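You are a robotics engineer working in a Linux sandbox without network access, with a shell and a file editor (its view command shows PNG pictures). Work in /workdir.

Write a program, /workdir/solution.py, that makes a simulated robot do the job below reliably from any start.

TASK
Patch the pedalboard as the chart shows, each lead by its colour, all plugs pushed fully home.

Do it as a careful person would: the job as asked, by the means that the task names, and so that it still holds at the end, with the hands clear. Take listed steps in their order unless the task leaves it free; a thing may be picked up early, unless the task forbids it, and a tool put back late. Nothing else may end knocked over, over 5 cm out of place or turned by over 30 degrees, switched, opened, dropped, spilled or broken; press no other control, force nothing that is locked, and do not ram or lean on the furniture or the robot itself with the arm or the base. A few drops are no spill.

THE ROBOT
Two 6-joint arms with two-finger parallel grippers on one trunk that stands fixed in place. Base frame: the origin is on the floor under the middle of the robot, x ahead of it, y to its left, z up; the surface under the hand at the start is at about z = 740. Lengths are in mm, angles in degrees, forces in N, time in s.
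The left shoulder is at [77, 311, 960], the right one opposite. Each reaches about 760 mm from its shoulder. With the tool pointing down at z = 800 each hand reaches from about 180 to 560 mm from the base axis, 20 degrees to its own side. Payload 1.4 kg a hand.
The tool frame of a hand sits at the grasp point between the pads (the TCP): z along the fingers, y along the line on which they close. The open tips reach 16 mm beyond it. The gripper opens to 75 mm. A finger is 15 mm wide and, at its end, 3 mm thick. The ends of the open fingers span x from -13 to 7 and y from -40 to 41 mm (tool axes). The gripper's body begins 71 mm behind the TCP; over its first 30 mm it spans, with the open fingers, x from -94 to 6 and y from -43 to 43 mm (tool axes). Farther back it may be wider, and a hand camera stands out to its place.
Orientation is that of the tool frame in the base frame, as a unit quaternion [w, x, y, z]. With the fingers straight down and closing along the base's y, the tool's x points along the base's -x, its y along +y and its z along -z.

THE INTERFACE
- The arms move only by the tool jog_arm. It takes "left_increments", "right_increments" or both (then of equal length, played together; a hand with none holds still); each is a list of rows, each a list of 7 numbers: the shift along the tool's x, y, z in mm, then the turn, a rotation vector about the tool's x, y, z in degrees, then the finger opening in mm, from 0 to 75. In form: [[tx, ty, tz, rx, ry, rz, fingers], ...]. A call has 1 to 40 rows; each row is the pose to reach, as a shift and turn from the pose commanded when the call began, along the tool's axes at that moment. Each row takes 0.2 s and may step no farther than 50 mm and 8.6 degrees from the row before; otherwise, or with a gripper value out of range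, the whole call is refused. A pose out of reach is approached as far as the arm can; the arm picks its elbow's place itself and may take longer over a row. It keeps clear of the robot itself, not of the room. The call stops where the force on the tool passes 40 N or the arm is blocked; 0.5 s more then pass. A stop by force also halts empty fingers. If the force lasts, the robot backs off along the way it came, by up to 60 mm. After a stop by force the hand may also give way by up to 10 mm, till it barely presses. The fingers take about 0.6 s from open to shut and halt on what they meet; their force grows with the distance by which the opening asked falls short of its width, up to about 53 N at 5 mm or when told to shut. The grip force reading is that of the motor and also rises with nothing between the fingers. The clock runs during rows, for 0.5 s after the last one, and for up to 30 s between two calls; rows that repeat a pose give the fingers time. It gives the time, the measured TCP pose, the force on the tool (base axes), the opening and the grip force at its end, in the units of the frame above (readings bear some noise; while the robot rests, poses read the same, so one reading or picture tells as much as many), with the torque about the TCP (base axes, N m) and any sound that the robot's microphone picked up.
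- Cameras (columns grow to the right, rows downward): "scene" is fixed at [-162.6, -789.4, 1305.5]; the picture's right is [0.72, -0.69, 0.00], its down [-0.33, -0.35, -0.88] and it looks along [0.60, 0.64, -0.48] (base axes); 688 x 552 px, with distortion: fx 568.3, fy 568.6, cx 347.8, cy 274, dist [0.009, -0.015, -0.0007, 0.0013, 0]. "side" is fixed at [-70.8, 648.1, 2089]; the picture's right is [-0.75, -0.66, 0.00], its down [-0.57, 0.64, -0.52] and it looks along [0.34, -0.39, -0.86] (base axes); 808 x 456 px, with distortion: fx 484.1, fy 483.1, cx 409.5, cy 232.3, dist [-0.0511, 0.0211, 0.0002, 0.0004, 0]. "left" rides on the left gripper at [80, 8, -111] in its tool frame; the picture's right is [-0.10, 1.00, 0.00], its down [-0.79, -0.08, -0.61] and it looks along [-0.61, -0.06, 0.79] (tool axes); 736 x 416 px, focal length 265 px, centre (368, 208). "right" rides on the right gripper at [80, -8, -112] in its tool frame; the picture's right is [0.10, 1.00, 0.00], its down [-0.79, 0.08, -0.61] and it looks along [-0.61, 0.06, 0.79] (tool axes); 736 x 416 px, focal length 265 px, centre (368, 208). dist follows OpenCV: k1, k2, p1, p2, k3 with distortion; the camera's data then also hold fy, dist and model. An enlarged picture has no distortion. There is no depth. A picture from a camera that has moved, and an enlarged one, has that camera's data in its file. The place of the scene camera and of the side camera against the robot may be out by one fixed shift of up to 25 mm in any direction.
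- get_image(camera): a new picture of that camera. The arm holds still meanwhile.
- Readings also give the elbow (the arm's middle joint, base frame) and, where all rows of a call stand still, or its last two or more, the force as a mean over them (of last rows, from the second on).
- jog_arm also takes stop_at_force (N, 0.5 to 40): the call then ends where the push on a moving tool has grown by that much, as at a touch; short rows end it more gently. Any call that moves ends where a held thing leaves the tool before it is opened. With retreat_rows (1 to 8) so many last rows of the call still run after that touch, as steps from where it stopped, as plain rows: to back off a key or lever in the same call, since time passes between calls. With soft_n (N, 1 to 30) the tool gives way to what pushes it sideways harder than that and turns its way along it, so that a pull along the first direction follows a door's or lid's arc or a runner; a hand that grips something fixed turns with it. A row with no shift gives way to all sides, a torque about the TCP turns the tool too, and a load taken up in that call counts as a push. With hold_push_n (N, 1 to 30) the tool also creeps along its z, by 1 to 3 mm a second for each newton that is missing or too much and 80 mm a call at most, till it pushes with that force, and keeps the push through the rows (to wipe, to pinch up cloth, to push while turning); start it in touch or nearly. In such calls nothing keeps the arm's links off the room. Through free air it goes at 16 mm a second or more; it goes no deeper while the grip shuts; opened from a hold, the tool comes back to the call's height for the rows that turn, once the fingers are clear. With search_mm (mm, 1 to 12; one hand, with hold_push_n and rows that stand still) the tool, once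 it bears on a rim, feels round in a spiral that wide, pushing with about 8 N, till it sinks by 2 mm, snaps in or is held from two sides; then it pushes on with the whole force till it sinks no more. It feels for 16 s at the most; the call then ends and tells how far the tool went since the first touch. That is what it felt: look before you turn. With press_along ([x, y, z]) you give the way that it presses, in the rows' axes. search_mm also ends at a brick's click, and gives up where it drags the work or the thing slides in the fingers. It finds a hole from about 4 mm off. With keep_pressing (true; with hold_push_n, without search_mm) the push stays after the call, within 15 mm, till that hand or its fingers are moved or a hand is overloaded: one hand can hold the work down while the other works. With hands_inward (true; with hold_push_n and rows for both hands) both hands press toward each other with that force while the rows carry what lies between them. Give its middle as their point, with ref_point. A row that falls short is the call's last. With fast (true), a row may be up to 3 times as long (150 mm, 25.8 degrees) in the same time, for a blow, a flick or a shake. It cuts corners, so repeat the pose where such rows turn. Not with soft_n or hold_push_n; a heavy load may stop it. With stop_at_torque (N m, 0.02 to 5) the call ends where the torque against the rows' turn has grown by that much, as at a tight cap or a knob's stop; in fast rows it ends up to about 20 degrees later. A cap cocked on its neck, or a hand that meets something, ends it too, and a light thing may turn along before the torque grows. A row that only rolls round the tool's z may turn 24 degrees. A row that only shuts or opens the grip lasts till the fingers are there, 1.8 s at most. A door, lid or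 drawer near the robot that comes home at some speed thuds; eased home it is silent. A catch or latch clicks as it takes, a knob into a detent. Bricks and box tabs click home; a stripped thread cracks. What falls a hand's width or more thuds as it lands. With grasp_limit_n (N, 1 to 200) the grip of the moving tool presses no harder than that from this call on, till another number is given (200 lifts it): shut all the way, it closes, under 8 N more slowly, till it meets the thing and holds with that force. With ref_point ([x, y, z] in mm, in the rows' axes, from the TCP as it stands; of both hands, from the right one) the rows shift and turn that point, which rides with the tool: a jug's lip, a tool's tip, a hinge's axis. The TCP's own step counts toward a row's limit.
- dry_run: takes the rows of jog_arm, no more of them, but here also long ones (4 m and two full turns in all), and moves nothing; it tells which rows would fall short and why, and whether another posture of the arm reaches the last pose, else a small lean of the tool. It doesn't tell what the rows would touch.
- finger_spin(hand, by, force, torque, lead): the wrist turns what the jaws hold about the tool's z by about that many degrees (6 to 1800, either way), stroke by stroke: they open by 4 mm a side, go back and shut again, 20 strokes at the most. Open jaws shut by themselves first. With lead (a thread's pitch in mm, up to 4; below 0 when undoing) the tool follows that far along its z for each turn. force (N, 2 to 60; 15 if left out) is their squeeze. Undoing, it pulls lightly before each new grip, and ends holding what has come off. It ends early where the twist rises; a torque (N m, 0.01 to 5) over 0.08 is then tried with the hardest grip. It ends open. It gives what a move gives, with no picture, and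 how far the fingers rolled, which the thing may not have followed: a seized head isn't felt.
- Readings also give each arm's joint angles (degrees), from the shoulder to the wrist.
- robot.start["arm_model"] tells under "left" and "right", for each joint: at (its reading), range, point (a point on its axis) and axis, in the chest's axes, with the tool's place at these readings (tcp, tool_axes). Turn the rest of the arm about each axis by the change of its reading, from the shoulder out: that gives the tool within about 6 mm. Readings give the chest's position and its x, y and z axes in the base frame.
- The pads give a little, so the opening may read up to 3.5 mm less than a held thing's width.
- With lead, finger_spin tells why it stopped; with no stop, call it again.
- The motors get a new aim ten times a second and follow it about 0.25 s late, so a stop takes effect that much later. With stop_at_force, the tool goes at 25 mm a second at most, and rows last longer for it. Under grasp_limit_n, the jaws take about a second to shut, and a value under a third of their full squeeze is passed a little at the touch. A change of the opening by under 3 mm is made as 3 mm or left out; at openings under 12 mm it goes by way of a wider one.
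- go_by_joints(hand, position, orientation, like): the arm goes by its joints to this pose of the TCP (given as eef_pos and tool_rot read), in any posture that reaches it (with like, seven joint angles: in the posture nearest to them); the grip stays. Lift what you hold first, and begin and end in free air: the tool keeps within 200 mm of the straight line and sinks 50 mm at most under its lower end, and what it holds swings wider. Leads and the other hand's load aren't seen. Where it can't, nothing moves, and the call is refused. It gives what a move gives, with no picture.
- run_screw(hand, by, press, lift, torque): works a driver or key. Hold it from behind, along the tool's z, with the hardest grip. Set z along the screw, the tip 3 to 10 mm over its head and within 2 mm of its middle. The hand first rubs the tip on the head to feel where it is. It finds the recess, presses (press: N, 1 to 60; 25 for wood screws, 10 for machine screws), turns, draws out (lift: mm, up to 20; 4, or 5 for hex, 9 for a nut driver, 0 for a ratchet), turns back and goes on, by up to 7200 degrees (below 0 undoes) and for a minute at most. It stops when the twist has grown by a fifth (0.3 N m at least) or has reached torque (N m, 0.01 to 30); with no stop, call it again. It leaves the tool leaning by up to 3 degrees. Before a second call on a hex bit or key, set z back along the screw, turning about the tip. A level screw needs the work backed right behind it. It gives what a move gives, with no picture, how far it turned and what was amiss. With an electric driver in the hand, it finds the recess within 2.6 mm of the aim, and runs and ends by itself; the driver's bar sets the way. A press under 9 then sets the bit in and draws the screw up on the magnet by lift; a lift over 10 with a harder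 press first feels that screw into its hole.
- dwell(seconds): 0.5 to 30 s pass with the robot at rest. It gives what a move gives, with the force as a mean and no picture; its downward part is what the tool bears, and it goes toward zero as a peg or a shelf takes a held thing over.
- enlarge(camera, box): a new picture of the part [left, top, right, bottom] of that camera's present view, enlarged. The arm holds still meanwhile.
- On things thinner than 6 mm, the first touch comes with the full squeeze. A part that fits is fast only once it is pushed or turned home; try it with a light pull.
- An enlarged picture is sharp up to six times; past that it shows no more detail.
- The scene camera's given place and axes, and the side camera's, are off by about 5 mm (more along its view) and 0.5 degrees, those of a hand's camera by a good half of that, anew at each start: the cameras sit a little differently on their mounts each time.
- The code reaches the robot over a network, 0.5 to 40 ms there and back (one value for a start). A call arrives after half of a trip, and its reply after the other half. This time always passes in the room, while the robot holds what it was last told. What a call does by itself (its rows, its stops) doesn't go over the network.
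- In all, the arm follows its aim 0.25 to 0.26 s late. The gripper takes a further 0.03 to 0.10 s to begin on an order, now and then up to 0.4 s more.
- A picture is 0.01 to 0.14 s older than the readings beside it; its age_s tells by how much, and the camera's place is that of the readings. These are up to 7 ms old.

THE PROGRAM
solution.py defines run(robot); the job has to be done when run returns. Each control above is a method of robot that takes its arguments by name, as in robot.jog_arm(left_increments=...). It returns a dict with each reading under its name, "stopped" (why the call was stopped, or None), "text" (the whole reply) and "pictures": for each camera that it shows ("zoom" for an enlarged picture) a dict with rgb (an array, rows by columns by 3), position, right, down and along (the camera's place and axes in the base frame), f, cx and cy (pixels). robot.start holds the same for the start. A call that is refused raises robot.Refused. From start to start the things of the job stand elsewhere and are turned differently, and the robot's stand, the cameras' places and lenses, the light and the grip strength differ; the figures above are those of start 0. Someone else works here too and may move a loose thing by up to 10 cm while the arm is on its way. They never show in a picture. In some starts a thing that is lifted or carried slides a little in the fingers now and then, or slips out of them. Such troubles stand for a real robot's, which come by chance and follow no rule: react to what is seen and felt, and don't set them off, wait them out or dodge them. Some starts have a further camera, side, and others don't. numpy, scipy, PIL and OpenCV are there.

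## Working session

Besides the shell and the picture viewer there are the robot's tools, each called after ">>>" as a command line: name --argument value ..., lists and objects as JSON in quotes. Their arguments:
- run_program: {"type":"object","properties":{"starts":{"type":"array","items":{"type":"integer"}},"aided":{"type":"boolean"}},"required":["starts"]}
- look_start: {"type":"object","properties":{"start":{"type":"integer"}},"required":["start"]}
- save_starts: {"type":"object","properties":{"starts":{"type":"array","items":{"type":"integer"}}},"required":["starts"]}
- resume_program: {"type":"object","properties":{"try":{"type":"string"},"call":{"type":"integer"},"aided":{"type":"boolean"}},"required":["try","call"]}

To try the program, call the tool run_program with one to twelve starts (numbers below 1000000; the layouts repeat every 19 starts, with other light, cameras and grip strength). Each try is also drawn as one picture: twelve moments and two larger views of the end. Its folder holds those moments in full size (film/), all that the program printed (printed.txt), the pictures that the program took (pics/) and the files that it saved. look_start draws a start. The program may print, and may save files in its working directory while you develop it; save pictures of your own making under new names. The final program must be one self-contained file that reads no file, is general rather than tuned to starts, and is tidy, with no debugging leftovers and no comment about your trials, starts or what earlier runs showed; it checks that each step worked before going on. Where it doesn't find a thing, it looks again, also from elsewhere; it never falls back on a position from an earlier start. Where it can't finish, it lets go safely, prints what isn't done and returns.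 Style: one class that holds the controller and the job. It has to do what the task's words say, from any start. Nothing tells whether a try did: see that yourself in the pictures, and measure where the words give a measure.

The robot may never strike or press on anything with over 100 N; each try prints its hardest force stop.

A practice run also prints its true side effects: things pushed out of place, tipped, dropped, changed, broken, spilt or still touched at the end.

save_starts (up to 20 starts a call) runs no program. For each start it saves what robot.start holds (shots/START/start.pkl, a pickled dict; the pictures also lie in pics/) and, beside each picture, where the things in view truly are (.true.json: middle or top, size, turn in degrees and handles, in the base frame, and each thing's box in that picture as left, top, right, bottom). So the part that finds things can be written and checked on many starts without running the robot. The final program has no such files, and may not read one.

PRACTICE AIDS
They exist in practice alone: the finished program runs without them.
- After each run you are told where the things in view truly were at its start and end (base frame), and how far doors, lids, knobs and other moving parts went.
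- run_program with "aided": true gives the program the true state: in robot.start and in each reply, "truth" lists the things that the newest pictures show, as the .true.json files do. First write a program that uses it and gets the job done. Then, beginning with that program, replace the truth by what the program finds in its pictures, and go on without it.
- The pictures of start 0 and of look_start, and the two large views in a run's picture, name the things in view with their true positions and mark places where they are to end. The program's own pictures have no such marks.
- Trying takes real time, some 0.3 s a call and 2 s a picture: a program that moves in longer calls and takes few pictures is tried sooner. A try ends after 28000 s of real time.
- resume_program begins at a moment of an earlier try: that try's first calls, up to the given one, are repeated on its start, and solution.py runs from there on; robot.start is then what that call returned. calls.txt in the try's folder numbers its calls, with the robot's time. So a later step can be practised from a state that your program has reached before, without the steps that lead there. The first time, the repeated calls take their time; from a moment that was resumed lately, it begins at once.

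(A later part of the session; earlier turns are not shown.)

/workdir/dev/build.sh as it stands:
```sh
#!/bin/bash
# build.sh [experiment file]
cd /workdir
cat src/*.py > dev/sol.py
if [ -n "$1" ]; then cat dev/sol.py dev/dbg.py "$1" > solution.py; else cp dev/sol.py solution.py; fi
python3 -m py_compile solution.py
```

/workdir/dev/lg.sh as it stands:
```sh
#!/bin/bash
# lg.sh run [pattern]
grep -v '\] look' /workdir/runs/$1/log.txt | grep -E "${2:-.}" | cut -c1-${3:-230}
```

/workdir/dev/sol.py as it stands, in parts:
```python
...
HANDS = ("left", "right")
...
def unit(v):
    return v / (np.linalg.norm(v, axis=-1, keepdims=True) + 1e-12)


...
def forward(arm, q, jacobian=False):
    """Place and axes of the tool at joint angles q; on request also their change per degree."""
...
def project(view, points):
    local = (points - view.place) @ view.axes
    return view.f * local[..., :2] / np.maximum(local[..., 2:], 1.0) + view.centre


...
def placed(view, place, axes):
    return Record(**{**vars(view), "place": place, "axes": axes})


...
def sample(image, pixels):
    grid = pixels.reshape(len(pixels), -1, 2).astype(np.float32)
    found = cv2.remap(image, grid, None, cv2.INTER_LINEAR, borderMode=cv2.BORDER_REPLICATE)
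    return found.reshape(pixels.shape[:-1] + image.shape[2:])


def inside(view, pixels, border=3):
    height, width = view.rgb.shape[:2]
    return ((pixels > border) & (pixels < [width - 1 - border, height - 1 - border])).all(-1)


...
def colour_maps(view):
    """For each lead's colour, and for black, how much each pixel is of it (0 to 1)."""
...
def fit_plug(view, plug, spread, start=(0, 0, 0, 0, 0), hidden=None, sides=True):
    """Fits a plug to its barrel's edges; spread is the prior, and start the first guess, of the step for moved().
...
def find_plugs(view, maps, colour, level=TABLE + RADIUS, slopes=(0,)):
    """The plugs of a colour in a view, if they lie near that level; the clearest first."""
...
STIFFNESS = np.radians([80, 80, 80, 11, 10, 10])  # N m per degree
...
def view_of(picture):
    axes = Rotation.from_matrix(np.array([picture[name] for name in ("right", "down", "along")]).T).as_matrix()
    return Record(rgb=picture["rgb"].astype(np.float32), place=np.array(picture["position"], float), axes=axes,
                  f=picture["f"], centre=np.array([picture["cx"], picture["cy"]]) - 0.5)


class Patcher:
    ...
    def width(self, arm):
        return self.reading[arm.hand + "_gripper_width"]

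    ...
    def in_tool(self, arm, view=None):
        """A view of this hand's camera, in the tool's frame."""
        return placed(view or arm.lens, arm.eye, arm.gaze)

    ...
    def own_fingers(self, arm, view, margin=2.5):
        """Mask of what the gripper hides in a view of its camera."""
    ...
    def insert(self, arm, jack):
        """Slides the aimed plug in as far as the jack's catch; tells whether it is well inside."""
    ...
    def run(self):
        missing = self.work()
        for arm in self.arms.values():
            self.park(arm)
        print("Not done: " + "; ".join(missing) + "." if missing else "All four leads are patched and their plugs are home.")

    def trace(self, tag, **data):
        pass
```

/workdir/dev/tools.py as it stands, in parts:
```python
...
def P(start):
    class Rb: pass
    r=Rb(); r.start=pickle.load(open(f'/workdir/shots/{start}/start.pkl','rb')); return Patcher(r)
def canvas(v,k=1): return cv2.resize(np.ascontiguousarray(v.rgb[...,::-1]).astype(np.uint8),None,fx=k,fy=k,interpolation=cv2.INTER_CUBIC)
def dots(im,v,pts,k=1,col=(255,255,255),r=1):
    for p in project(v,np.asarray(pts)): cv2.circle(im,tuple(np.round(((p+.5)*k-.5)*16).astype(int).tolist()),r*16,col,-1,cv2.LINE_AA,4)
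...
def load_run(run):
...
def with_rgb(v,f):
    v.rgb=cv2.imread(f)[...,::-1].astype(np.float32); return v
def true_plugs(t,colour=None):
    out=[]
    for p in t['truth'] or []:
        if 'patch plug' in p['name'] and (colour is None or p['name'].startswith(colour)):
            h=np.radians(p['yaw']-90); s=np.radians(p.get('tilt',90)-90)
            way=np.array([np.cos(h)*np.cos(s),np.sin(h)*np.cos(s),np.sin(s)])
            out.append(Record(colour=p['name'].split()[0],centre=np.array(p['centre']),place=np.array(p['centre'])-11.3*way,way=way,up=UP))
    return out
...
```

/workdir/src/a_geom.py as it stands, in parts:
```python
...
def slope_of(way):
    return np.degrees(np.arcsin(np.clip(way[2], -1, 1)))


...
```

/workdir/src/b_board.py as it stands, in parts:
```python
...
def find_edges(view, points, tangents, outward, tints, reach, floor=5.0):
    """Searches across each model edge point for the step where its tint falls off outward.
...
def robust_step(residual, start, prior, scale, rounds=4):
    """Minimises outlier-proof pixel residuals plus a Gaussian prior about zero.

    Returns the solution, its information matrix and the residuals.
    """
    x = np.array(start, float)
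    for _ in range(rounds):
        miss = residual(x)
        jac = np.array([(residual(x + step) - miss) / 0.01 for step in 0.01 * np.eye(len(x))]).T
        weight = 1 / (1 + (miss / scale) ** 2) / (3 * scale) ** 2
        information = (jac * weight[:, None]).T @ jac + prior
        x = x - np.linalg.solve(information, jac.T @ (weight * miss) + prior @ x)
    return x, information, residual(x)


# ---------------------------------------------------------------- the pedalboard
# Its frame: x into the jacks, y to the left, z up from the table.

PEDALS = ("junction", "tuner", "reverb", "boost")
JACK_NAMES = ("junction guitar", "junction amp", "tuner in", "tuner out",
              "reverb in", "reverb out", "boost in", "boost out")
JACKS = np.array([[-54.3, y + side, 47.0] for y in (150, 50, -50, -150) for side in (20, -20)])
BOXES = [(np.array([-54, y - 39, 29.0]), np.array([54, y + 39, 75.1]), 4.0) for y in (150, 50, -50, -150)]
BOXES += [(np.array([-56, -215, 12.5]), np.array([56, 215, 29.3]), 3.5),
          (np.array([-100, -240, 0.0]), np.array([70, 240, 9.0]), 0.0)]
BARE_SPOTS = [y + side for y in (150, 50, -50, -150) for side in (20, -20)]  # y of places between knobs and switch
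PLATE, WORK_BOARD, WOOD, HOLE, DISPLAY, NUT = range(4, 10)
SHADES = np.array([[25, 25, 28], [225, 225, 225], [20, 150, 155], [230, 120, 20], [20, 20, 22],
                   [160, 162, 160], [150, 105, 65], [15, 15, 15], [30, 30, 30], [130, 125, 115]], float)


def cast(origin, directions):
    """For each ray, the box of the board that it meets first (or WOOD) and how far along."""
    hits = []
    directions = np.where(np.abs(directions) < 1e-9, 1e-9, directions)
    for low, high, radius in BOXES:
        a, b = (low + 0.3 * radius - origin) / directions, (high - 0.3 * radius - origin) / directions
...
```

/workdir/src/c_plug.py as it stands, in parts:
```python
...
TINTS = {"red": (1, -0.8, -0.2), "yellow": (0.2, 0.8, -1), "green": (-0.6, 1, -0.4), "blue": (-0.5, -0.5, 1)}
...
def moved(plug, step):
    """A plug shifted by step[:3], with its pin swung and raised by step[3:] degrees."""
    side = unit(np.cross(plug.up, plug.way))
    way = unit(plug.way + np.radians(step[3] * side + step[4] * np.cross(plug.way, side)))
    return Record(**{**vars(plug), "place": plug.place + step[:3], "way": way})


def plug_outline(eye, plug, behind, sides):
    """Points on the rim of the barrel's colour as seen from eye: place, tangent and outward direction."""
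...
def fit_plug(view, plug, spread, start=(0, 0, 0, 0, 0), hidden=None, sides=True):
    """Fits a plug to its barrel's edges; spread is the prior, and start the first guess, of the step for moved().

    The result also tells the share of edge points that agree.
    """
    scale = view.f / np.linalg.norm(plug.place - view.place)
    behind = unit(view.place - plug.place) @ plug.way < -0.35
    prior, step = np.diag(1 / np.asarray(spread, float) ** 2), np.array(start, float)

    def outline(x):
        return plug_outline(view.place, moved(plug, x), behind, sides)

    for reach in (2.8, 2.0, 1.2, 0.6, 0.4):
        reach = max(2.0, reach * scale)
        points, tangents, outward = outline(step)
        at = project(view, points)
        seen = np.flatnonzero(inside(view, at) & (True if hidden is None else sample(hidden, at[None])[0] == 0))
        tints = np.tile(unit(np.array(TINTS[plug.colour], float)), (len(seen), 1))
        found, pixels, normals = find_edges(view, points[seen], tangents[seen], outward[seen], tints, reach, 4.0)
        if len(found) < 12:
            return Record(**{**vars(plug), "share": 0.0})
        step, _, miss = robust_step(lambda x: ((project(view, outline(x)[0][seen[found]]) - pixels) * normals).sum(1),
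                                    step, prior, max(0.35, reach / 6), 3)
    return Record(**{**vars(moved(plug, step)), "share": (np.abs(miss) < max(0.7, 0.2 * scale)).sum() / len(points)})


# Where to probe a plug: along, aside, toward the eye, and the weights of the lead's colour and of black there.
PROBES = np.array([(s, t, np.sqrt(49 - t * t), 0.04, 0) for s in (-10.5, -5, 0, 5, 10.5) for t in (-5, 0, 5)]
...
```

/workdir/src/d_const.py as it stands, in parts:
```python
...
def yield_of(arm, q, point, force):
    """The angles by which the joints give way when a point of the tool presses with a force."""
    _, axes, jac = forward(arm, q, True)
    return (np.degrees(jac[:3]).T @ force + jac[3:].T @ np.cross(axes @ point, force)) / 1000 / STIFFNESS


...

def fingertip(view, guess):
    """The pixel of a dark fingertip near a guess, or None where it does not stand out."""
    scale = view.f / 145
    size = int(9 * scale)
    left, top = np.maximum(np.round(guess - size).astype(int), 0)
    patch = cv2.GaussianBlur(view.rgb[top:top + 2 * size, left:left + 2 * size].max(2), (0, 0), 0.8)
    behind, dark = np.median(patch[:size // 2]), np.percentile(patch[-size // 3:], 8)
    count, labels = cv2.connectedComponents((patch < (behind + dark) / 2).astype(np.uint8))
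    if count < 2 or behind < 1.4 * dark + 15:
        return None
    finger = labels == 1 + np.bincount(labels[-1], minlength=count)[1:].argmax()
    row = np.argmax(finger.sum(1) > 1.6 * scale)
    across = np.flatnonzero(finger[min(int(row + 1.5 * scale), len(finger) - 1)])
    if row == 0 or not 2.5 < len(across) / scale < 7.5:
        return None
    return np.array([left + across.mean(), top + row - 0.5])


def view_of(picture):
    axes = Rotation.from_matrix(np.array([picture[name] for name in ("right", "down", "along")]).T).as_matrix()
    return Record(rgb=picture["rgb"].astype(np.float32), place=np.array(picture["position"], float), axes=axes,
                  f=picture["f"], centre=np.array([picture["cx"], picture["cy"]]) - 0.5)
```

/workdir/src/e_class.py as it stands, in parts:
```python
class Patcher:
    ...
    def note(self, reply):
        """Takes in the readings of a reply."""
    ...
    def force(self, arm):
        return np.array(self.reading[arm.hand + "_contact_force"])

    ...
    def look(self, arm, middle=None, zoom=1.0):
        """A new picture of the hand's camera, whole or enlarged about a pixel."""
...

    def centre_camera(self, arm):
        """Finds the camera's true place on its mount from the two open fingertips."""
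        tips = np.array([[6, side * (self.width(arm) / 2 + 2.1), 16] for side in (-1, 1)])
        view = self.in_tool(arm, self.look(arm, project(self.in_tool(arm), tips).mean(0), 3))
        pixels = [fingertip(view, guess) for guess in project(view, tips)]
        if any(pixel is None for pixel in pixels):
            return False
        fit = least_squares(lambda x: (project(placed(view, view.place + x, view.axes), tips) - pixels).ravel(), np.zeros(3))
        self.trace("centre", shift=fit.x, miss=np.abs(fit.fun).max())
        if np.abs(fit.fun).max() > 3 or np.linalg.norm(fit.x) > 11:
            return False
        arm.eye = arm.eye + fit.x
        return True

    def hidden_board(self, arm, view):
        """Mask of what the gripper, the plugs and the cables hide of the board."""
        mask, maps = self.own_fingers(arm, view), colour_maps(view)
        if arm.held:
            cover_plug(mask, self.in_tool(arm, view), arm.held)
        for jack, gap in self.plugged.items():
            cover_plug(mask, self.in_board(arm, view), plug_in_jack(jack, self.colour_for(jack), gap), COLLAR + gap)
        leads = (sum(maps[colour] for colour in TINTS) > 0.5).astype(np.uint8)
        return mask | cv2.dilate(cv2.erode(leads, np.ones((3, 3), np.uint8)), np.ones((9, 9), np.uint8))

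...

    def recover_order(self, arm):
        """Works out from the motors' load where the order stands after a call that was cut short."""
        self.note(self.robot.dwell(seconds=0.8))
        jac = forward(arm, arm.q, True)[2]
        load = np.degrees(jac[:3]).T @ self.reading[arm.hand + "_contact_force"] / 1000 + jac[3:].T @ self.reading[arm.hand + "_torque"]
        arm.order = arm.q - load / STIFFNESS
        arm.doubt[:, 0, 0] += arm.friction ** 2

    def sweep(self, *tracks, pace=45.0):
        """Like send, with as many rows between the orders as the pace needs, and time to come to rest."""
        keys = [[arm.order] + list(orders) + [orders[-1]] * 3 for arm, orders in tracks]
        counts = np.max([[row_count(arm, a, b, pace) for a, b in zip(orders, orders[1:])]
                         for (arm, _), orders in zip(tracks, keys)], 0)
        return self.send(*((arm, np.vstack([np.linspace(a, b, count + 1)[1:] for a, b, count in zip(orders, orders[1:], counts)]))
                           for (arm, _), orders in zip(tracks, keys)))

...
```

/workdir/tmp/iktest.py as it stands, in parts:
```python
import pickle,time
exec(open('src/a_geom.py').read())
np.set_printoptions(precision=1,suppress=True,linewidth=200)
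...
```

View /workdir/tmp/v.jpg

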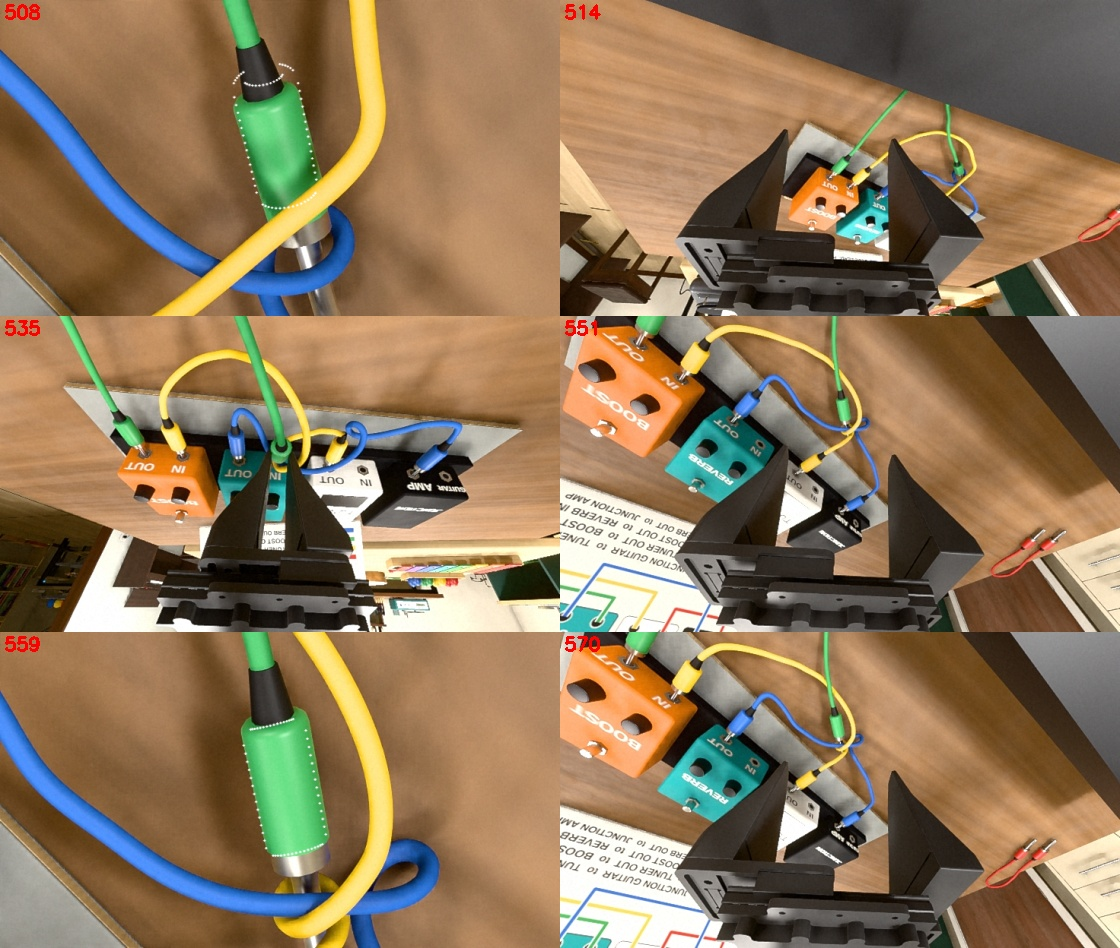

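```bash
cd /workdir; f(){ dev/lg.sh $1 '.' 190 | awk -F'[][]' -v a=$2 -v b=$3 '($2>=a && $2<=b)' | grep -v -E 'board|located|SNAP' | cut -c1-140; echo; }; f 028_start2 399 415; f 028_start16 30 70; f 028_start16 557 565; f 028_start15 136 143;  f 028_start15 217 229
cat > tmp/m2.py <<'E'
import sys; sys.path.insert(0,'dev')
from tools import *
for s in (14,0,2,15,16,7):
    p=P(s); m=pickle.load(open(f'runs/028_start{s}/moves.pkl','rb')); tr=pickle.load(open(f'runs/028_start{s}/trace.pkl','rb'))
    calls=np.array([t['call'] for t in tr]); out=[];res=[]
    for x in m:
        a=p.arms[x['hand']]; fr=tr[min(np.searchsorted(calls,x['call']),len(tr)-1)]['arms'][x['hand']]['friction']
        d=x['order']-x['q']; ex=np.sign(d)*np.maximum(np.abs(d)-fr,0); jac=forward(a,x['q'],True)[2]
        load=np.degrees(jac[:3]).T@x['F']/1000+jac[3:].T@x['M']
        if x['w']>20: out.append(np.linalg.norm(jac[:3]@ex))
        res.append(d+load/STIFFNESS)
    res=np.array(res)
    print(s,np.percentile(out,[50,90,97,99,100]),'resid med',np.median(res,0),'mad',np.median(np.abs(res-np.median(res,0)),0)*1.48)
E
python3 tmp/m2.py
```

```text
[399] examine place=[ 254.83 -107.59  746.54] yaw=79.2 slope=10.67 score=0.9 share=0.53
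[399] plan hand=right colour=green lean=24 jack=4
[402] examine place=[259.63 -99.56 747.35] yaw=79.01 slope=4.68 score=0.9 share=0.37
[406] examine place=[ 355.76 -327.    747.77] yaw=-23.47 slope=4.78 score=0.9 share=0.68
[407] examine place=[ 254.1  -106.32  745.7 ] yaw=79.41 slope=11.57 score=0.9 share=0.52
[407] plan hand=right colour=green lean=30 jack=4
[410] examine place=[260.21 -94.28 744.97] yaw=78.77 slope=5.39 score=0.86 share=0.34
[414] examine place=[ 356.26 -327.15  747.21] yaw=-24.22 slope=-0.64 score=0.9 share=0.64
[415] examine place=[ 254.27 -106.89  746.57] yaw=79.49 slope=10.93 score=0.9 share=0.57
[415] plan hand=right colour=green lean=18 jack=7

[30] examine place=[402.63 480.01 747.55] yaw=-154.81 slope=0.49 score=0.9 share=0.68
[33] examine place=[403.26 477.08 750.13] yaw=-154.84 slope=0.33 score=0.9 share=0.85
[36] settle tries=2 miss=[ 0.07 -0.27 -0.36  0.01  0.07  0.13]
[37] examine place=[405.1  477.29 752.48] yaw=-154.82 slope=0.15 score=0.9 share=0.83
[39] settle tries=1 miss=[ 0.47 -0.12  0.25 -0.06 -0.12 -0.01]
[40] examine place=[404.66 477.18 752.37] yaw=-155.16 slope=0.1 score=0.8 share=0.82
[40] settle tries=0 miss=[ 0.29 -0.09  0.14 -0.05 -0.14 -0.14]
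[41] picked w=12.9 F=[-1.4  0.2  2.3] place=[ 0.32 -0.   10.14] way=[ 0.94  0.   -0.34] sense=-1 lean=20
[49] examine place=[425.8  440.49 746.  ] yaw=-154.45 slope=-4.51 score=0.9 share=0.67
[50] examine place=[407.18 477.45 747.96] yaw=-154.03 slope=-3.36 score=0.9 share=0.58
[53] examine place=[405.73 474.43 750.32] yaw=-154.66 slope=0.01 score=0.9 share=0.82
[56] settle tries=2 miss=[ 0.39 -0.39 -1.03  0.11 -0.08 -0.09]
[57] examine place=[404.22 474.24 751.18] yaw=-154.74 slope=0.06 score=0.8 share=0.87
[59] settle tries=1 miss=[ 0.1  -0.19 -0.62  0.08  0.01  0.03]
[60] examine found=None
[60] settle tries=0 miss=[ 0.1  -0.19 -0.62  0.08  0.01  0.03]
[61] picked w=12.9 F=[-0.3  0.1  1.8] place=[ 2.08 -0.   11.31] way=[ 0.87  0.   -0.5 ] sense=-1 lean=30
[69] examine place=[425.02 441.03 746.31] yaw=-155.04 slope=-3.83 score=0.9 share=0.67
[70] examine place=[406.75 477.66 747.89] yaw=-154.2 slope=-3.44 score=0.9 share=0.63

[557] examine place=[ 273.19 -102.46  748.99] yaw=91.84 slope=-13.64 score=0.87 share=0.51
[557] plan hand=right colour=green lean=18 jack=4
[560] examine place=[275.7  -98.98 748.6 ] yaw=90.87 slope=-9.96 score=0.88 share=0.4
[564] examine place=[ 396.61 -320.66  748.01] yaw=-25.76 slope=0.06 score=0.9 share=0.8
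[565] examine place=[ 273.32 -102.04  747.6 ] yaw=91.88 slope=-12.83 score=0.87 share=0.43
[565] plan hand=right colour=green lean=24 jack=7

[136] examine place=[ 376.24 -158.34  749.29] yaw=69.96 slope=-11.11 score=0.9 share=0.44
[136] plan hand=right colour=blue lean=24 jack=1
[139] examine place=[ 376.53 -159.79  753.38] yaw=67.85 slope=-14.3 score=0.9 share=0.49
[143] examine place=[ 376.39 -158.42  748.34] yaw=69.56 slope=-9.94 score=0.9 share=0.41
[143] plan hand=right colour=blue lean=30 jack=1

[217] examine place=[ 588.23 -560.99  748.28] yaw=-164.24 slope=0.12 score=0.78 share=0.83
[220] examine place=[ 592.03 -562.18  748.75] yaw=-164.5 slope=-6.18 score=0.7 share=0.5
[223] settle tries=2 miss=[-0.66 -0.54 -0.35  0.08  0.25  0.15]
[224] examine place=[ 597.28 -561.66  748.21] yaw=-167.84 slope=-17.39 score=0.62 share=0.22
[228] examine place=[ 578.07 -521.06  748.72] yaw=-164.4 slope=0.24 score=0.9 share=0.75
[229] examine place=[ 589.95 -561.29  748.05] yaw=-164.26 slope=-0.01 score=0.9 share=0.7

14 [ 0.45  2.03  3.45  5.21 11.11] resid med [-0.02  0.36  0.29  0.27 -0.02 -0.01] mad [0.22 0.45 0.42 3.3  0.79 0.41]
0 [0.52 2.14 3.74 5.2  9.51] resid med [ 0.01  0.29  0.24  0.03 -0.06 -0.06] mad [0.25 0.53 0.5  2.94 0.91 0.43]
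2 [ 0.5   2.28  4.07  6.86 37.64] resid med [ 0.09  0.42  0.26  0.25 -0.06 -0.01] mad [0.23 0.76 0.48 3.74 0.97 0.43]
15 [ 0.41  1.94  3.38  4.3  10.78] resid med [-0.01  0.38  0.28  0.66 -0.08  0.02] mad [0.21 0.5  0.42 3.61 0.88 0.39]
16 [ 0.41  1.92  6.18 11.98 60.53] resid med [-0.01  0.38  0.27  0.4   0.15 -0.06] mad [0.24 0.47 0.42 2.87 0.92 0.4 ]
7 [  0.38   1.55   2.62   3.97 132.28] resid med [-0.02  0.32  0.28  0.46 -0.03 -0.02] mad [0.2  0.53 0.42 3.06 0.89 0.33]
```

```bash
cd /workdir; cat > tmp/c1.py <<'E'
import sys; sys.path.insert(0,'dev')
from tools import *
import re
data=[]
for d in sorted(glob.glob('runs/02[0-8]_start*')):
    if not os.path.exists(d+'/trace.pkl'): continue
    try: tr,pic=load_run(os.path.basename(d))
    except Exception as e: print(d,e); continue
    s=int(d.split('start')[1]); p=P(s)
    for i,t in enumerate(tr):
        if t['tag']=='look' and abs(t['view'].f/p.arms[t['hand']].lens.f-3)<0.03 and t['call']<36 and t['call'] in pic:
            nxt=tr[i+1]; a=p.arms[t['hand']]
            v=placed(t['view'],a.eye,a.gaze); v.file=pic[t['call']]
            data.append(Record(run=d,s=s,hand=t['hand'],v=v,w=t['arms'][t['hand']]['w'],shift=nxt.get('shift'),miss=nxt.get('miss')))
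            print(d,t['call'],t['hand'],data[-1].w,data[-1].shift,data[-1].miss)
pickle.dump(data,open('tmp/centre.pkl','wb'))
ims=[]
for r in [r for r in data if r.miss is not None and r.miss<1.1][-4:]:
    v=with_rgb(r.v,r.v.file); v=placed(v,v.place+r.shift,v.axes); im=canvas(v)
    for side in(-1,1):
        z=np.arange(16,-40,-2.0)
        dots(im,v,np.c_[7+0*z,side*(r.w/2+np.interp(-z,[-16,-10,-2,12,28,45],[3,4,6,8,16,25])),z],1,(0,0,255))
        dots(im,v,np.c_[-2-0.95*(16-z),side*(r.w/2+0*z),z],1,(0,255,0))
        dots(im,v,np.c_[7+0*z,side*(r.w/2+0*z),z],1,(255,255,0))
    ims.append(im)
cv2.imwrite('tmp/v.jpg',np.vstack([np.hstack(ims[:2]),np.hstack(ims[2:])]))
E
python3 tmp/c1.py
python3 - <<'E'
import sys; sys.path.insert(0,'/workdir/dev')
from tools import *
s=14;p=P(s); m=pickle.load(open(f'/workdir/runs/028_start{s}/moves.pkl','rb')); D=[];L=[]
for x in m:
    a=p.arms[x['hand']]; jac=forward(a,x['q'],True)[2]
    if x['hand']=='left': D.append(x['order']-x['q']); L.append(-(np.degrees(jac[:3]).T@x['F']/1000+jac[3:].T@x['M'])/STIFFNESS)
D=np.array(D);L=np.array(L)
for j in range(6): k=np.polyfit(D[:,j],L[:,j],1); print(j,k,np.std(L[:,j]-np.polyval(k,D[:,j])),np.std(D[:,j]))
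E
```

```text
pictures 21 22
pictures 0 1
pictures 9 10
pictures 0 1
runs/024_start14 7 left 75.0 [-0.76 -1.71 -1.17] 0.8714003094850113
runs/024_start14 17 right 75.0 [-4.34  0.34  3.88] 1.0859912562456202
pictures 0 1
runs/028_start0 7 left 75.0 [ 11.24  -0.77 -15.97] 4.895534210198036
runs/028_start0 14 left 75.0 [ 3.3   2.56 -1.28] 0.9792400124924825
runs/028_start0 20 right 75.0 [-1.79  1.93  2.89] 0.40617382752600406
runs/028_start14 7 left 75.0 [-0.67 -1.74 -1.32] 0.8936949881885994
runs/028_start14 17 right 75.0 [-4.34  0.34  3.88] 1.0859912562456202
runs/028_start15 7 left 75.0 [ 2.57 -0.24 -4.75] 1.3473192705593817
runs/028_start15 17 right 75.0 [-3.28  1.5   5.12] 1.670087781165705
runs/028_start16 7 left 75.1 [-1.47 -4.22 -4.85] 0.5232592115620207
runs/028_start16 17 right 75.1 [ 0.91 -1.73  0.78] 0.9214714548830898
runs/028_start2 7 left 75.0 [-1.83 -0.74  4.11] 0.1585804664618422
runs/028_start2 17 right 75.0 [0.81 0.22 2.01] 0.9280952395346844
runs/028_start7 7 left 75.1 [ 9.77 -3.25 -9.22] 5.4827908717448395
runs/028_start7 14 left 75.1 [-5.12  2.4  12.5 ] 15.07351703942635
runs/028_start7 22 right 75.1 None None
runs/028_start7 29 right 75.1 [ 1.51  5.56 -4.52] 2.1492854052686994
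0 [0.61 0.01] 0.1755773156391698 0.31252718996656337
1 [ 0.52 -0.17] 0.5413428868591108 0.8081221396460629
2 [ 0.97 -0.31] 0.44354019707107334 0.8198699835861009
3 [ 0.48 -0.99] 3.6289389597351964 1.428463272707829
4 [ 0.64 -0.01] 0.8232711319380662 0.7569187813489525
5 [0.68 0.04] 0.4017342297639372 0.48815945978500236
```

View /workdir/tmp/v.jpg

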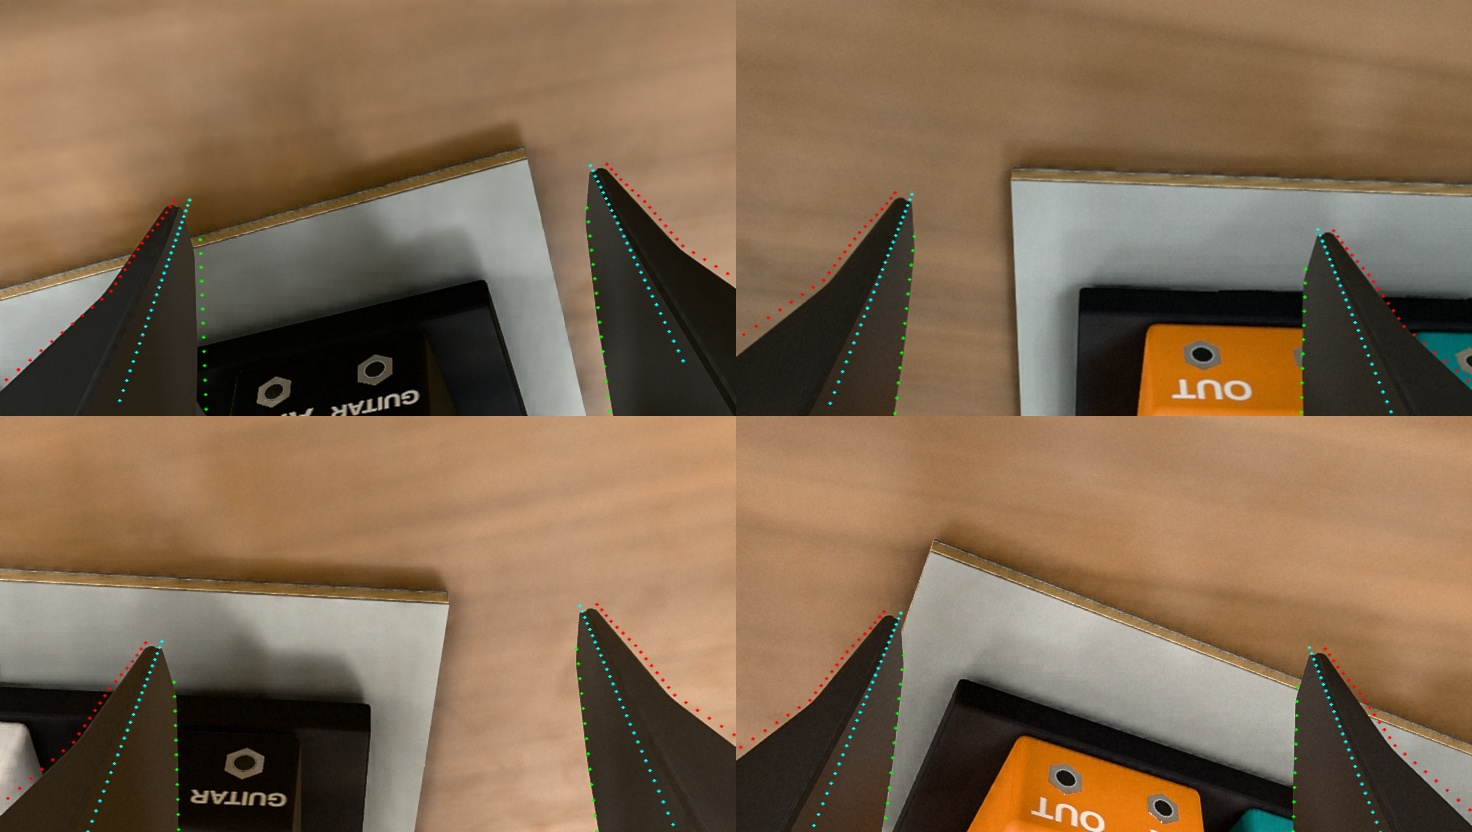

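```bash
cd /workdir; python3 - <<'E'
import re
s=open('src/b_board.py').read()
s=s.replace('''    return x, information, residual(x)

''','''    return x, information, residual(x)


def fit_outline(view, outline, tint, spread, start, hidden=None):
    """Fits the parameters of a small thing's outline to its edges, with spread as their prior about zero.

    Returns them, and the share of the outline's points that agree.
    """
    prior, step = np.diag(1 / np.asarray(spread, float) ** 2), np.array(start, float)
    scale = view.f / np.linalg.norm(outline(step)[0].mean(0) - view.place)
    for reach in (2.8, 2.0, 1.2, 0.6, 0.4):
        reach = max(2.0, reach * scale)
        points, tangents, outward = outline(step)
        at = project(view, points)
        seen = np.flatnonzero(inside(view, at) & (True if hidden is None else sample(hidden, at[None])[0] == 0))
        tints = np.tile(unit(np.array(tint, float)), (len(seen), 1))
        found, pixels, normals = find_edges(view, points[seen], tangents[seen], outward[seen], tints, reach, 4.0)
        if len(found) < 12:
            return step, 0.0
        step, _, miss = robust_step(lambda x: ((project(view, outline(x)[0][seen[found]]) - pixels) * normals).sum(1),
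                                    step, prior, max(0.35, reach / 6), 3)
    return step, (np.abs(miss) < max(0.7, 0.2 * scale)).sum() / len(points)

''',1)
open('src/b_board.py','w').write(s)
s=open('src/c_plug.py').read()
a=s.index('    scale = view.f / np.linalg.norm(plug.place - view.place)\n    behind'); b=s.index('# Where to probe')
s=s[:a]+'''    behind = unit(view.place - plug.place) @ plug.way < -0.35
    step, share = fit_outline(view, lambda x: plug_outline(view.place, moved(plug, x), behind, sides),
                              TINTS[plug.colour], spread, start, hidden)
    return Record(**{**vars(moved(plug, step)), "share": share})


'''+s[b:]
open('src/c_plug.py','w').write(s)
E
dev/build.sh; cat > tmp/c2.py <<'E'
import sys; sys.path.insert(0,'dev')
from tools import *
from scipy.optimize import least_squares
data=pickle.load(open('tmp/centre.pkl','rb'))
for r in data: with_rgb(r.v,r.v.file)
for s in range(19):
    p=P(s)
    for h in HANDS:
        a=p.arms[h]; data.append(Record(run='start%d'%s,s=s,hand=h,v=p.in_tool(a,view_of(p.robot.start['pictures'][h])),w=p.width(a),shift=None,miss=None))
def corners(m): # polyline round the finger, as seen from the camera
    return np.array([[6.5,m[0],-28],[6.5,m[1],-12],[6.5,m[2],15],[m[3],m[4],16],[m[5],0,16],[m[6],0,-14.]])
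def outline(m,w,x):
    c=corners(m); rows=[]
    for side in(-1,1):
        cs=(c+[0,w/2,0])*[1,side,1]; mid=np.array([0,side*(w/2+2),-10])
        for k,n in((0,6),(1,12),(3,5),(4,12)):
            t=np.linspace(.12,.88,n)[:,None]; pts=cs[k]+t*(cs[k+1]-cs[k])
            out=np.array([0,side,0.]) if k<2 else np.array([0,-side,0.])
            rows.append(np.hstack(np.broadcast_arrays(pts,unit(cs[k+1]-cs[k]),out)))
    rows=np.vstack(rows); return rows[:,:3]-x,rows[:,3:6],rows[:,6:]
m=np.array([14,7.5,2.8,6.5,0,-2,-30.])
TINT=(-.75,-.55,-.35)
for it in range(3):
    obs=[]
    for r in data:
        starts=[r.x] if it else [a*r.v.axes[:,0]+b*r.v.axes[:,1] for a in(-4,0,4) for b in(-4,0,4)]
        r.x,r.share=max((fit_outline(r.v,lambda x:outline(m,r.w,x),TINT,[4,4,4],st) for st in starts),key=lambda f:f[1])
        pts,tg,out=outline(m,r.w,r.x); sc=r.v.f/145
        f,px,nr=find_edges(r.v,pts,tg,out,np.tile(unit(np.array(TINT)),(len(pts),1)),max(2,1.0*sc),6)
        if r.share>0.25: obs.append((r,f,px,nr))
    def res(z):
        o=[(z[:7]-m0)*.05]
        for i,(r,f,px,nr) in enumerate(obs):
            x=z[7+3*i:10+3*i]; e=((project(r.v,outline(z[:7],r.w,x)[0][f])-px)*nr).sum(1)/.4
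            o+=[np.sign(e)*np.sqrt(np.log1p(e*e)),x/2.7]
        return np.concatenate(o)
    m0=m.copy(); z=least_squares(res,np.r_[m,np.concatenate([o[0].x for o in obs])],max_nfev=12).x; m=z[:7]
    for i,o in enumerate(obs): o[0].x=z[7+3*i:10+3*i]
    X=np.array([o[0].x for o in obs if o[0].run.startswith('start')])
    print(m,len(obs),np.mean([r.share for r in data]),X.mean(0),X.std(0))
for r in data[:17]:
    st=[q for q in data[17:] if q.s==r.s and q.hand==r.hand][0]
    print(r.run,r.hand,r.x,round(r.share,2),'| start pic',st.x,round(st.share,2),'| old',r.shift)
ims=[]
for r in [data[k] for k in(2,9,13,14)]:
    im=canvas(r.v); dots(im,r.v,outline(m,r.w,r.x)[0],1,(0,255,0)); ims.append(im)
cv2.imwrite('tmp/v.jpg',np.vstack([np.hstack(ims[:2]),np.hstack(ims[2:])]))
E
time python3 tmp/c2.py
```

```text
[ 14.17   7.37   2.56  29.49   0.07  -5.73 -28.56] 55 0.7106493506493505 [-0.18 -0.39  0.97] [2.26 1.9  2.38]
[ 14.1    7.31   2.51  29.98   0.33  -5.84 -28.4 ] 55 0.7423376623376621 [-0.25 -0.39  1.  ] [2.27 1.91 2.41]
[ 14.06   7.3    2.5   30.25   0.6   -5.8  -28.36] 55 0.7464935064935063 [-0.24 -0.39  0.92] [2.27 1.91 2.43]
runs/024_start14 left [-0.88 -1.85 -2.01] 0.63 | start pic [-0.95 -1.87 -1.27] 0.74 | old [-0.76 -1.71 -1.17]
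runs/024_start14 right [-4.67  0.36  3.79] 0.67 | start pic [-4.64  0.37  4.15] 0.84 | old [-4.34  0.34  3.88]
runs/028_start0 left [ 2.95  2.6  -0.99] 0.67 | start pic [ 2.82  2.6  -0.25] 0.9 | old [ 11.24  -0.77 -15.97]
runs/028_start0 left [ 2.94  2.59 -0.99] 0.71 | start pic [ 2.82  2.6  -0.25] 0.9 | old [ 3.3   2.56 -1.28]
runs/028_start0 right [-2.23  1.73  2.88] 0.71 | start pic [-2.15  1.73  3.14] 0.83 | old [-1.79  1.93  2.89]
runs/028_start14 left [-0.86 -1.85 -2.06] 0.6 | start pic [-0.95 -1.87 -1.27] 0.74 | old [-0.67 -1.74 -1.32]
runs/028_start14 right [-4.67  0.37  3.8 ] 0.69 | start pic [-4.64  0.37  4.15] 0.84 | old [-4.34  0.34  3.88]
runs/028_start15 left [ 0.32  0.74 -1.04] 0.69 | start pic [ 0.29  0.72 -0.63] 0.87 | old [ 2.57 -0.24 -4.75]
runs/028_start15 right [-3.64  1.62  4.81] 0.63 | start pic [-3.52  1.67  4.88] 0.66 | old [-3.28  1.5   5.12]
runs/028_start16 left [-3.3  -3.41 -2.09] 0.77 | start pic [-3.17 -3.46 -1.91] 0.86 | old [-1.47 -4.22 -4.85]
runs/028_start16 right [ 0.45 -1.97  0.68] 0.57 | start pic [ 0.42 -1.96  1.76] 0.81 | old [ 0.91 -1.73  0.78]
runs/028_start2 left [-2.26 -0.65  4.37] 0.67 | start pic [-2.22 -0.66  4.45] 0.9 | old [-1.83 -0.74  4.11]
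runs/028_start2 right [0.41 0.35 2.11] 0.63 | start pic [0.31 0.37 2.93] 0.69 | old [0.81 0.22 2.01]
runs/028_start7 left [ 5.59 -1.4  -1.91] 0.51 | start pic [ 5.93 -1.61 -1.95] 0.63 | old [ 9.77 -3.25 -9.22]
runs/028_start7 left [ 6.11 -1.6  -2.32] 0.69 | start pic [ 5.93 -1.61 -1.95] 0.63 | old [-5.12  2.4  12.5 ]
runs/028_start7 right [ 0.21  4.89 -1.48] 0.57 | start pic [ 0.23  4.88 -1.13] 0.84 | old None
runs/028_start7 right [ 0.23  4.86 -1.77] 0.66 | start pic [ 0.23  4.88 -1.13] 0.84 | old [ 1.51  5.56 -4.52]
real	1m22.099s
user	1m28.860s
sys	0m0.290s
```

View /workdir/tmp/v.jpg

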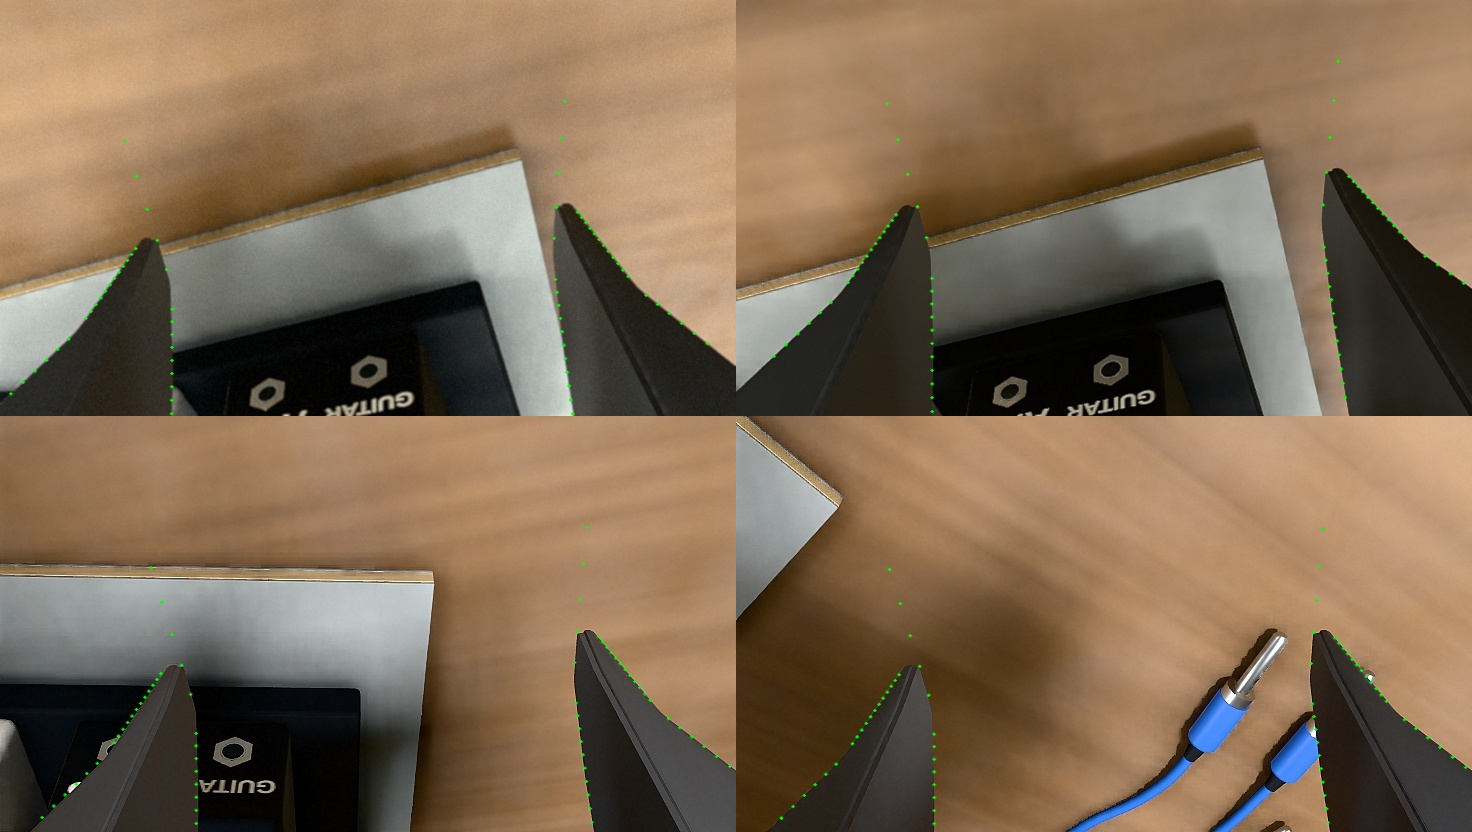

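```bash
cd /workdir; python3 - <<'E'
def sub(f,a,b,c=None):
    s=open(f).read()
    if c is None:
        assert s.count(a)==1,(a,s.count(a)); s=s.replace(a,b)
    else:
        i=s.index(a); j=s.index(b,i); s=s[:i]+c+s[j:]
    open(f,'w').write(s)
sub('src/d_const.py','def fingertip(view, guess):','def view_of','''def finger_outline(opening):
    """Points on the fingers' edges as the hand's camera sees them: place, tangent and outward direction."""
    rows = []
    for side, (start, stop, outward, count) in product((-1, 1), FINGER_EDGES):
        start, stop = (np.array([start, stop]) + [0, opening / 2, 0]) * [1, side, 1]
        rows += [np.r_[start + s * (stop - start), unit(stop - start), 0, side * outward, 0] for s in np.linspace(0.12, 0.88, count)]
    return np.hsplit(np.array(rows), 3)


''')
sub('src/d_const.py','PALM = ','''FINGER_EDGES = [((6.5, 14.06, -28), (6.5, 7.3, -12), 1, 6), ((6.5, 7.3, -12), (6.5, 2.5, 15), 1, 12),
                ((-28.36, 0, -14), (-5.8, 0, 16), -1, 12)]
PALM = ''')
sub('src/a_geom.py','from scipy.optimize import least_squares\n','')
sub('src/e_class.py','    def centre_camera','    def hidden_board','''    def centre_camera(self, arm):
        """Finds the camera's true place on its mount from the outline of the open fingers; tells whether it did."""
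        points, tangents, outward = finger_outline(self.width(arm))
        view = self.in_tool(arm, self.look(arm, project(self.in_tool(arm), points).mean(0), 2.8))
        shift, share = max((fit_outline(view, lambda x: (points - x, tangents, outward), (-0.75, -0.55, -0.35), [4, 4, 4],
                                        view.axes @ [right, down, 0]) for right, down in product((-4, 0, 4), repeat=2)),
                           key=lambda fit: fit[1])
        self.trace("centre", shift=shift, share=share)
        if share > 0.6:
            arm.eye = arm.eye + shift
        return share > 0.6

''')
sub('src/e_class.py','    def recover_order','    def sweep','''    def recover_order(self, arm):
        """Works out from the tool's load where the order stands after a call that was cut short."""
        self.note(self.robot.dwell(seconds=0.8))
        load = self.force(arm) * max(0, 1 - 5 / (np.linalg.norm(self.force(arm)) + 0.1))
        arm.order = arm.q - yield_of(arm, arm.q, np.zeros(3), load)
        arm.doubt[:, 0, 0] += (2 * arm.friction) ** 2

''')
E
cat > tmp/d1.py <<'E'
import sys; sys.path.insert(0,'dev')
from tools import *
# depth errors of examine against truth
rows=[]
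for s in (14,0,2,15,16,7):
    tr,pic=load_run(f'028_start{s}')
    n=0
    for t in tr:
        if t['tag']=='examine' and 'plug' in t:
            T=true_plugs(t,t['plug'].colour)
            if not T: continue
            q=min(T,key=lambda q:np.linalg.norm(q.place-t['plug'].place))
            rows.append((s,t['call'],t['share'],q.place[2],np.linalg.norm(q.place-t['plug'].place),slope_of(q.way),np.linalg.norm(t['view'].place-q.place)))
R=np.array(rows); pickle.dump(R,open('tmp/ex.pkl','wb'))
for lo,hi in((740,749),(749,752),(752,757),(757,765),(765,800)):
    k=(R[:,3]>=lo)&(R[:,3]<hi)&(R[:,4]<30); print(lo,hi,k.sum(),np.percentile(R[k,2],[5,25,50]) if k.any() else '')
print((R[:,4]>=30).sum(),np.sort(R[R[:,4]>=30,2])[-10:])
E
python3 tmp/d1.py
```

```text
740 749 782 [0.6  0.81 0.88]
749 752 146 [0.48 0.78 0.86]
752 757 42 [0.3  0.4  0.44]
757 765 199 [0.23 0.32 0.36]
765 800 6 [0.29 0.36 0.43]
84 [0.87 0.9  0.91 0.91 0.92 0.93 0.94 0.97 0.97 0.99]
```

```bash
cd /workdir; cat > tmp/d2.py <<'E'
import sys; sys.path.insert(0,'dev')
from tools import *
R=pickle.load(open('tmp/ex.pkl','rb'))
print(R[(R[:,4]>=30)&(R[:,2]>.5)][::4])
import time
def new(view,plug,hidden):
    sight=plug.place-view.place; best=None
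    for depth in (0,-0.05,-0.1,0.05,-0.15,-0.21,-0.28):
        start=moved(plug,np.r_[sight*depth,0,0])
        fit=fit_plug(view,start,[8,8,4,10,10],hidden=hidden)
        if best is None or fit.share>best.share+0.04: best=fit
        if best.share>0.8: break
    return best
out=[]
for s in (14,0,2,15,16,7):
    tr,pic=load_run(f'028_start{s}'); p=P(s)
    sel=R[(R[:,0]==s)&(R[:,4]<30)&((R[:,3]>752)|(R[:,2]<.6))]; sel=sel[::max(1,len(sel)//22)]
    for i,t in enumerate(tr):
        if t['tag']=='examine' and 'plug' in t and t['call'] in sel[:,1]:
            v=with_rgb(t['view'],pic[t['call']]); hand=[u for u in tr[:i] if u['tag']=='look'][-1]['hand']; a=p.arms[hand]; a.eye=t['arms'][hand]['eye']; p.reading[hand+'_gripper_width']=t['arms'][hand]['w']
            f=find_plugs(v,colour_maps(v),t['plug'].colour,747,np.array([-12,0,12]))
            if not f: print(s,t['call'],'none'); continue
            f=min(f,key=lambda o:np.linalg.norm(o.place-t['plug'].place))
            g=new(v,f,p.own_fingers(a,v,.5)); q=min(true_plugs(t,g.colour),key=lambda q:np.linalg.norm(q.place-g.place))
            out.append((s,t['call'],t['share'],g.share,q.place[2],*(g.place-q.place),slope_of(q.way),slope_of(g.way))); del v.rgb
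O=np.array(out); print(len(O),np.percentile(O[:,3],[5,10,25,50])); print(O[np.argsort(O[:,3])][:14]); print(np.median(np.abs(O[:,5:8]),0))
E
time python3 tmp/d2.py
```

```text
[[  0.   247.     0.87 747.    30.65   0.   174.17]
 [  0.   578.     0.71 747.    32.22   0.   179.53]
 [ 16.   752.     0.73 747.    35.03   0.   317.75]
 [ 16.   766.     0.86 747.    35.34   0.   183.62]
 [  7.   436.     0.93 747.    35.2    0.   186.95]
 [  7.   632.     0.9  747.79  36.94  -4.   187.21]]
15 941 none
139 [0.34 0.41 0.52 0.75]
[[  15.    912.      0.29    0.    748.98    1.87  -23.54   -3.08   -5.     12.68]
 [  15.    530.      0.      0.    747.      0.57   -0.84    1.34    0.     13.3 ]
 [  15.   1301.      0.2     0.24  748.98    6.93  -23.14   -3.     -5.      0.47]
 [   7.   1751.      0.45    0.26  747.79    2.9     9.72    2.43   -4.     -9.49]
 [   0.    748.      0.17    0.3   760.39   -7.81  -13.83    2.69   -2.    -10.81]
 [   7.   2841.      0.44    0.3   748.79   -6.32    4.67    1.75   -4.     -9.12]
 [   0.    754.      0.33    0.31  760.39   -8.02   -4.38  -12.51   -2.     -5.15]
 [   0.    985.      0.36    0.34  760.2    -6.42   -2.17  -13.12   -1.     -8.02]
 [   7.     61.      0.38    0.35  747.     13.48  -11.93    0.78    0.      5.78]
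 [  15.    680.      0.38    0.35  747.     -5.04    7.09    0.44    0.      2.75]
 [  16.    531.      0.38    0.35  747.      3.17    7.3     2.21    0.      6.46]
 [   0.    820.      0.3     0.37  760.39   -7.7    -2.82  -13.5    -2.     10.1 ]
 [   0.    990.      0.29    0.37  760.2    -8.59  -11.93    0.53   -1.     -2.13]
 [   0.    751.      0.36    0.39  760.39   -2.79   -4.55  -13.61   -2.    -15.67]]
[6.77 6.98 2.29]
real	0m25.907s
user	0m25.415s
sys	0m0.642s
```

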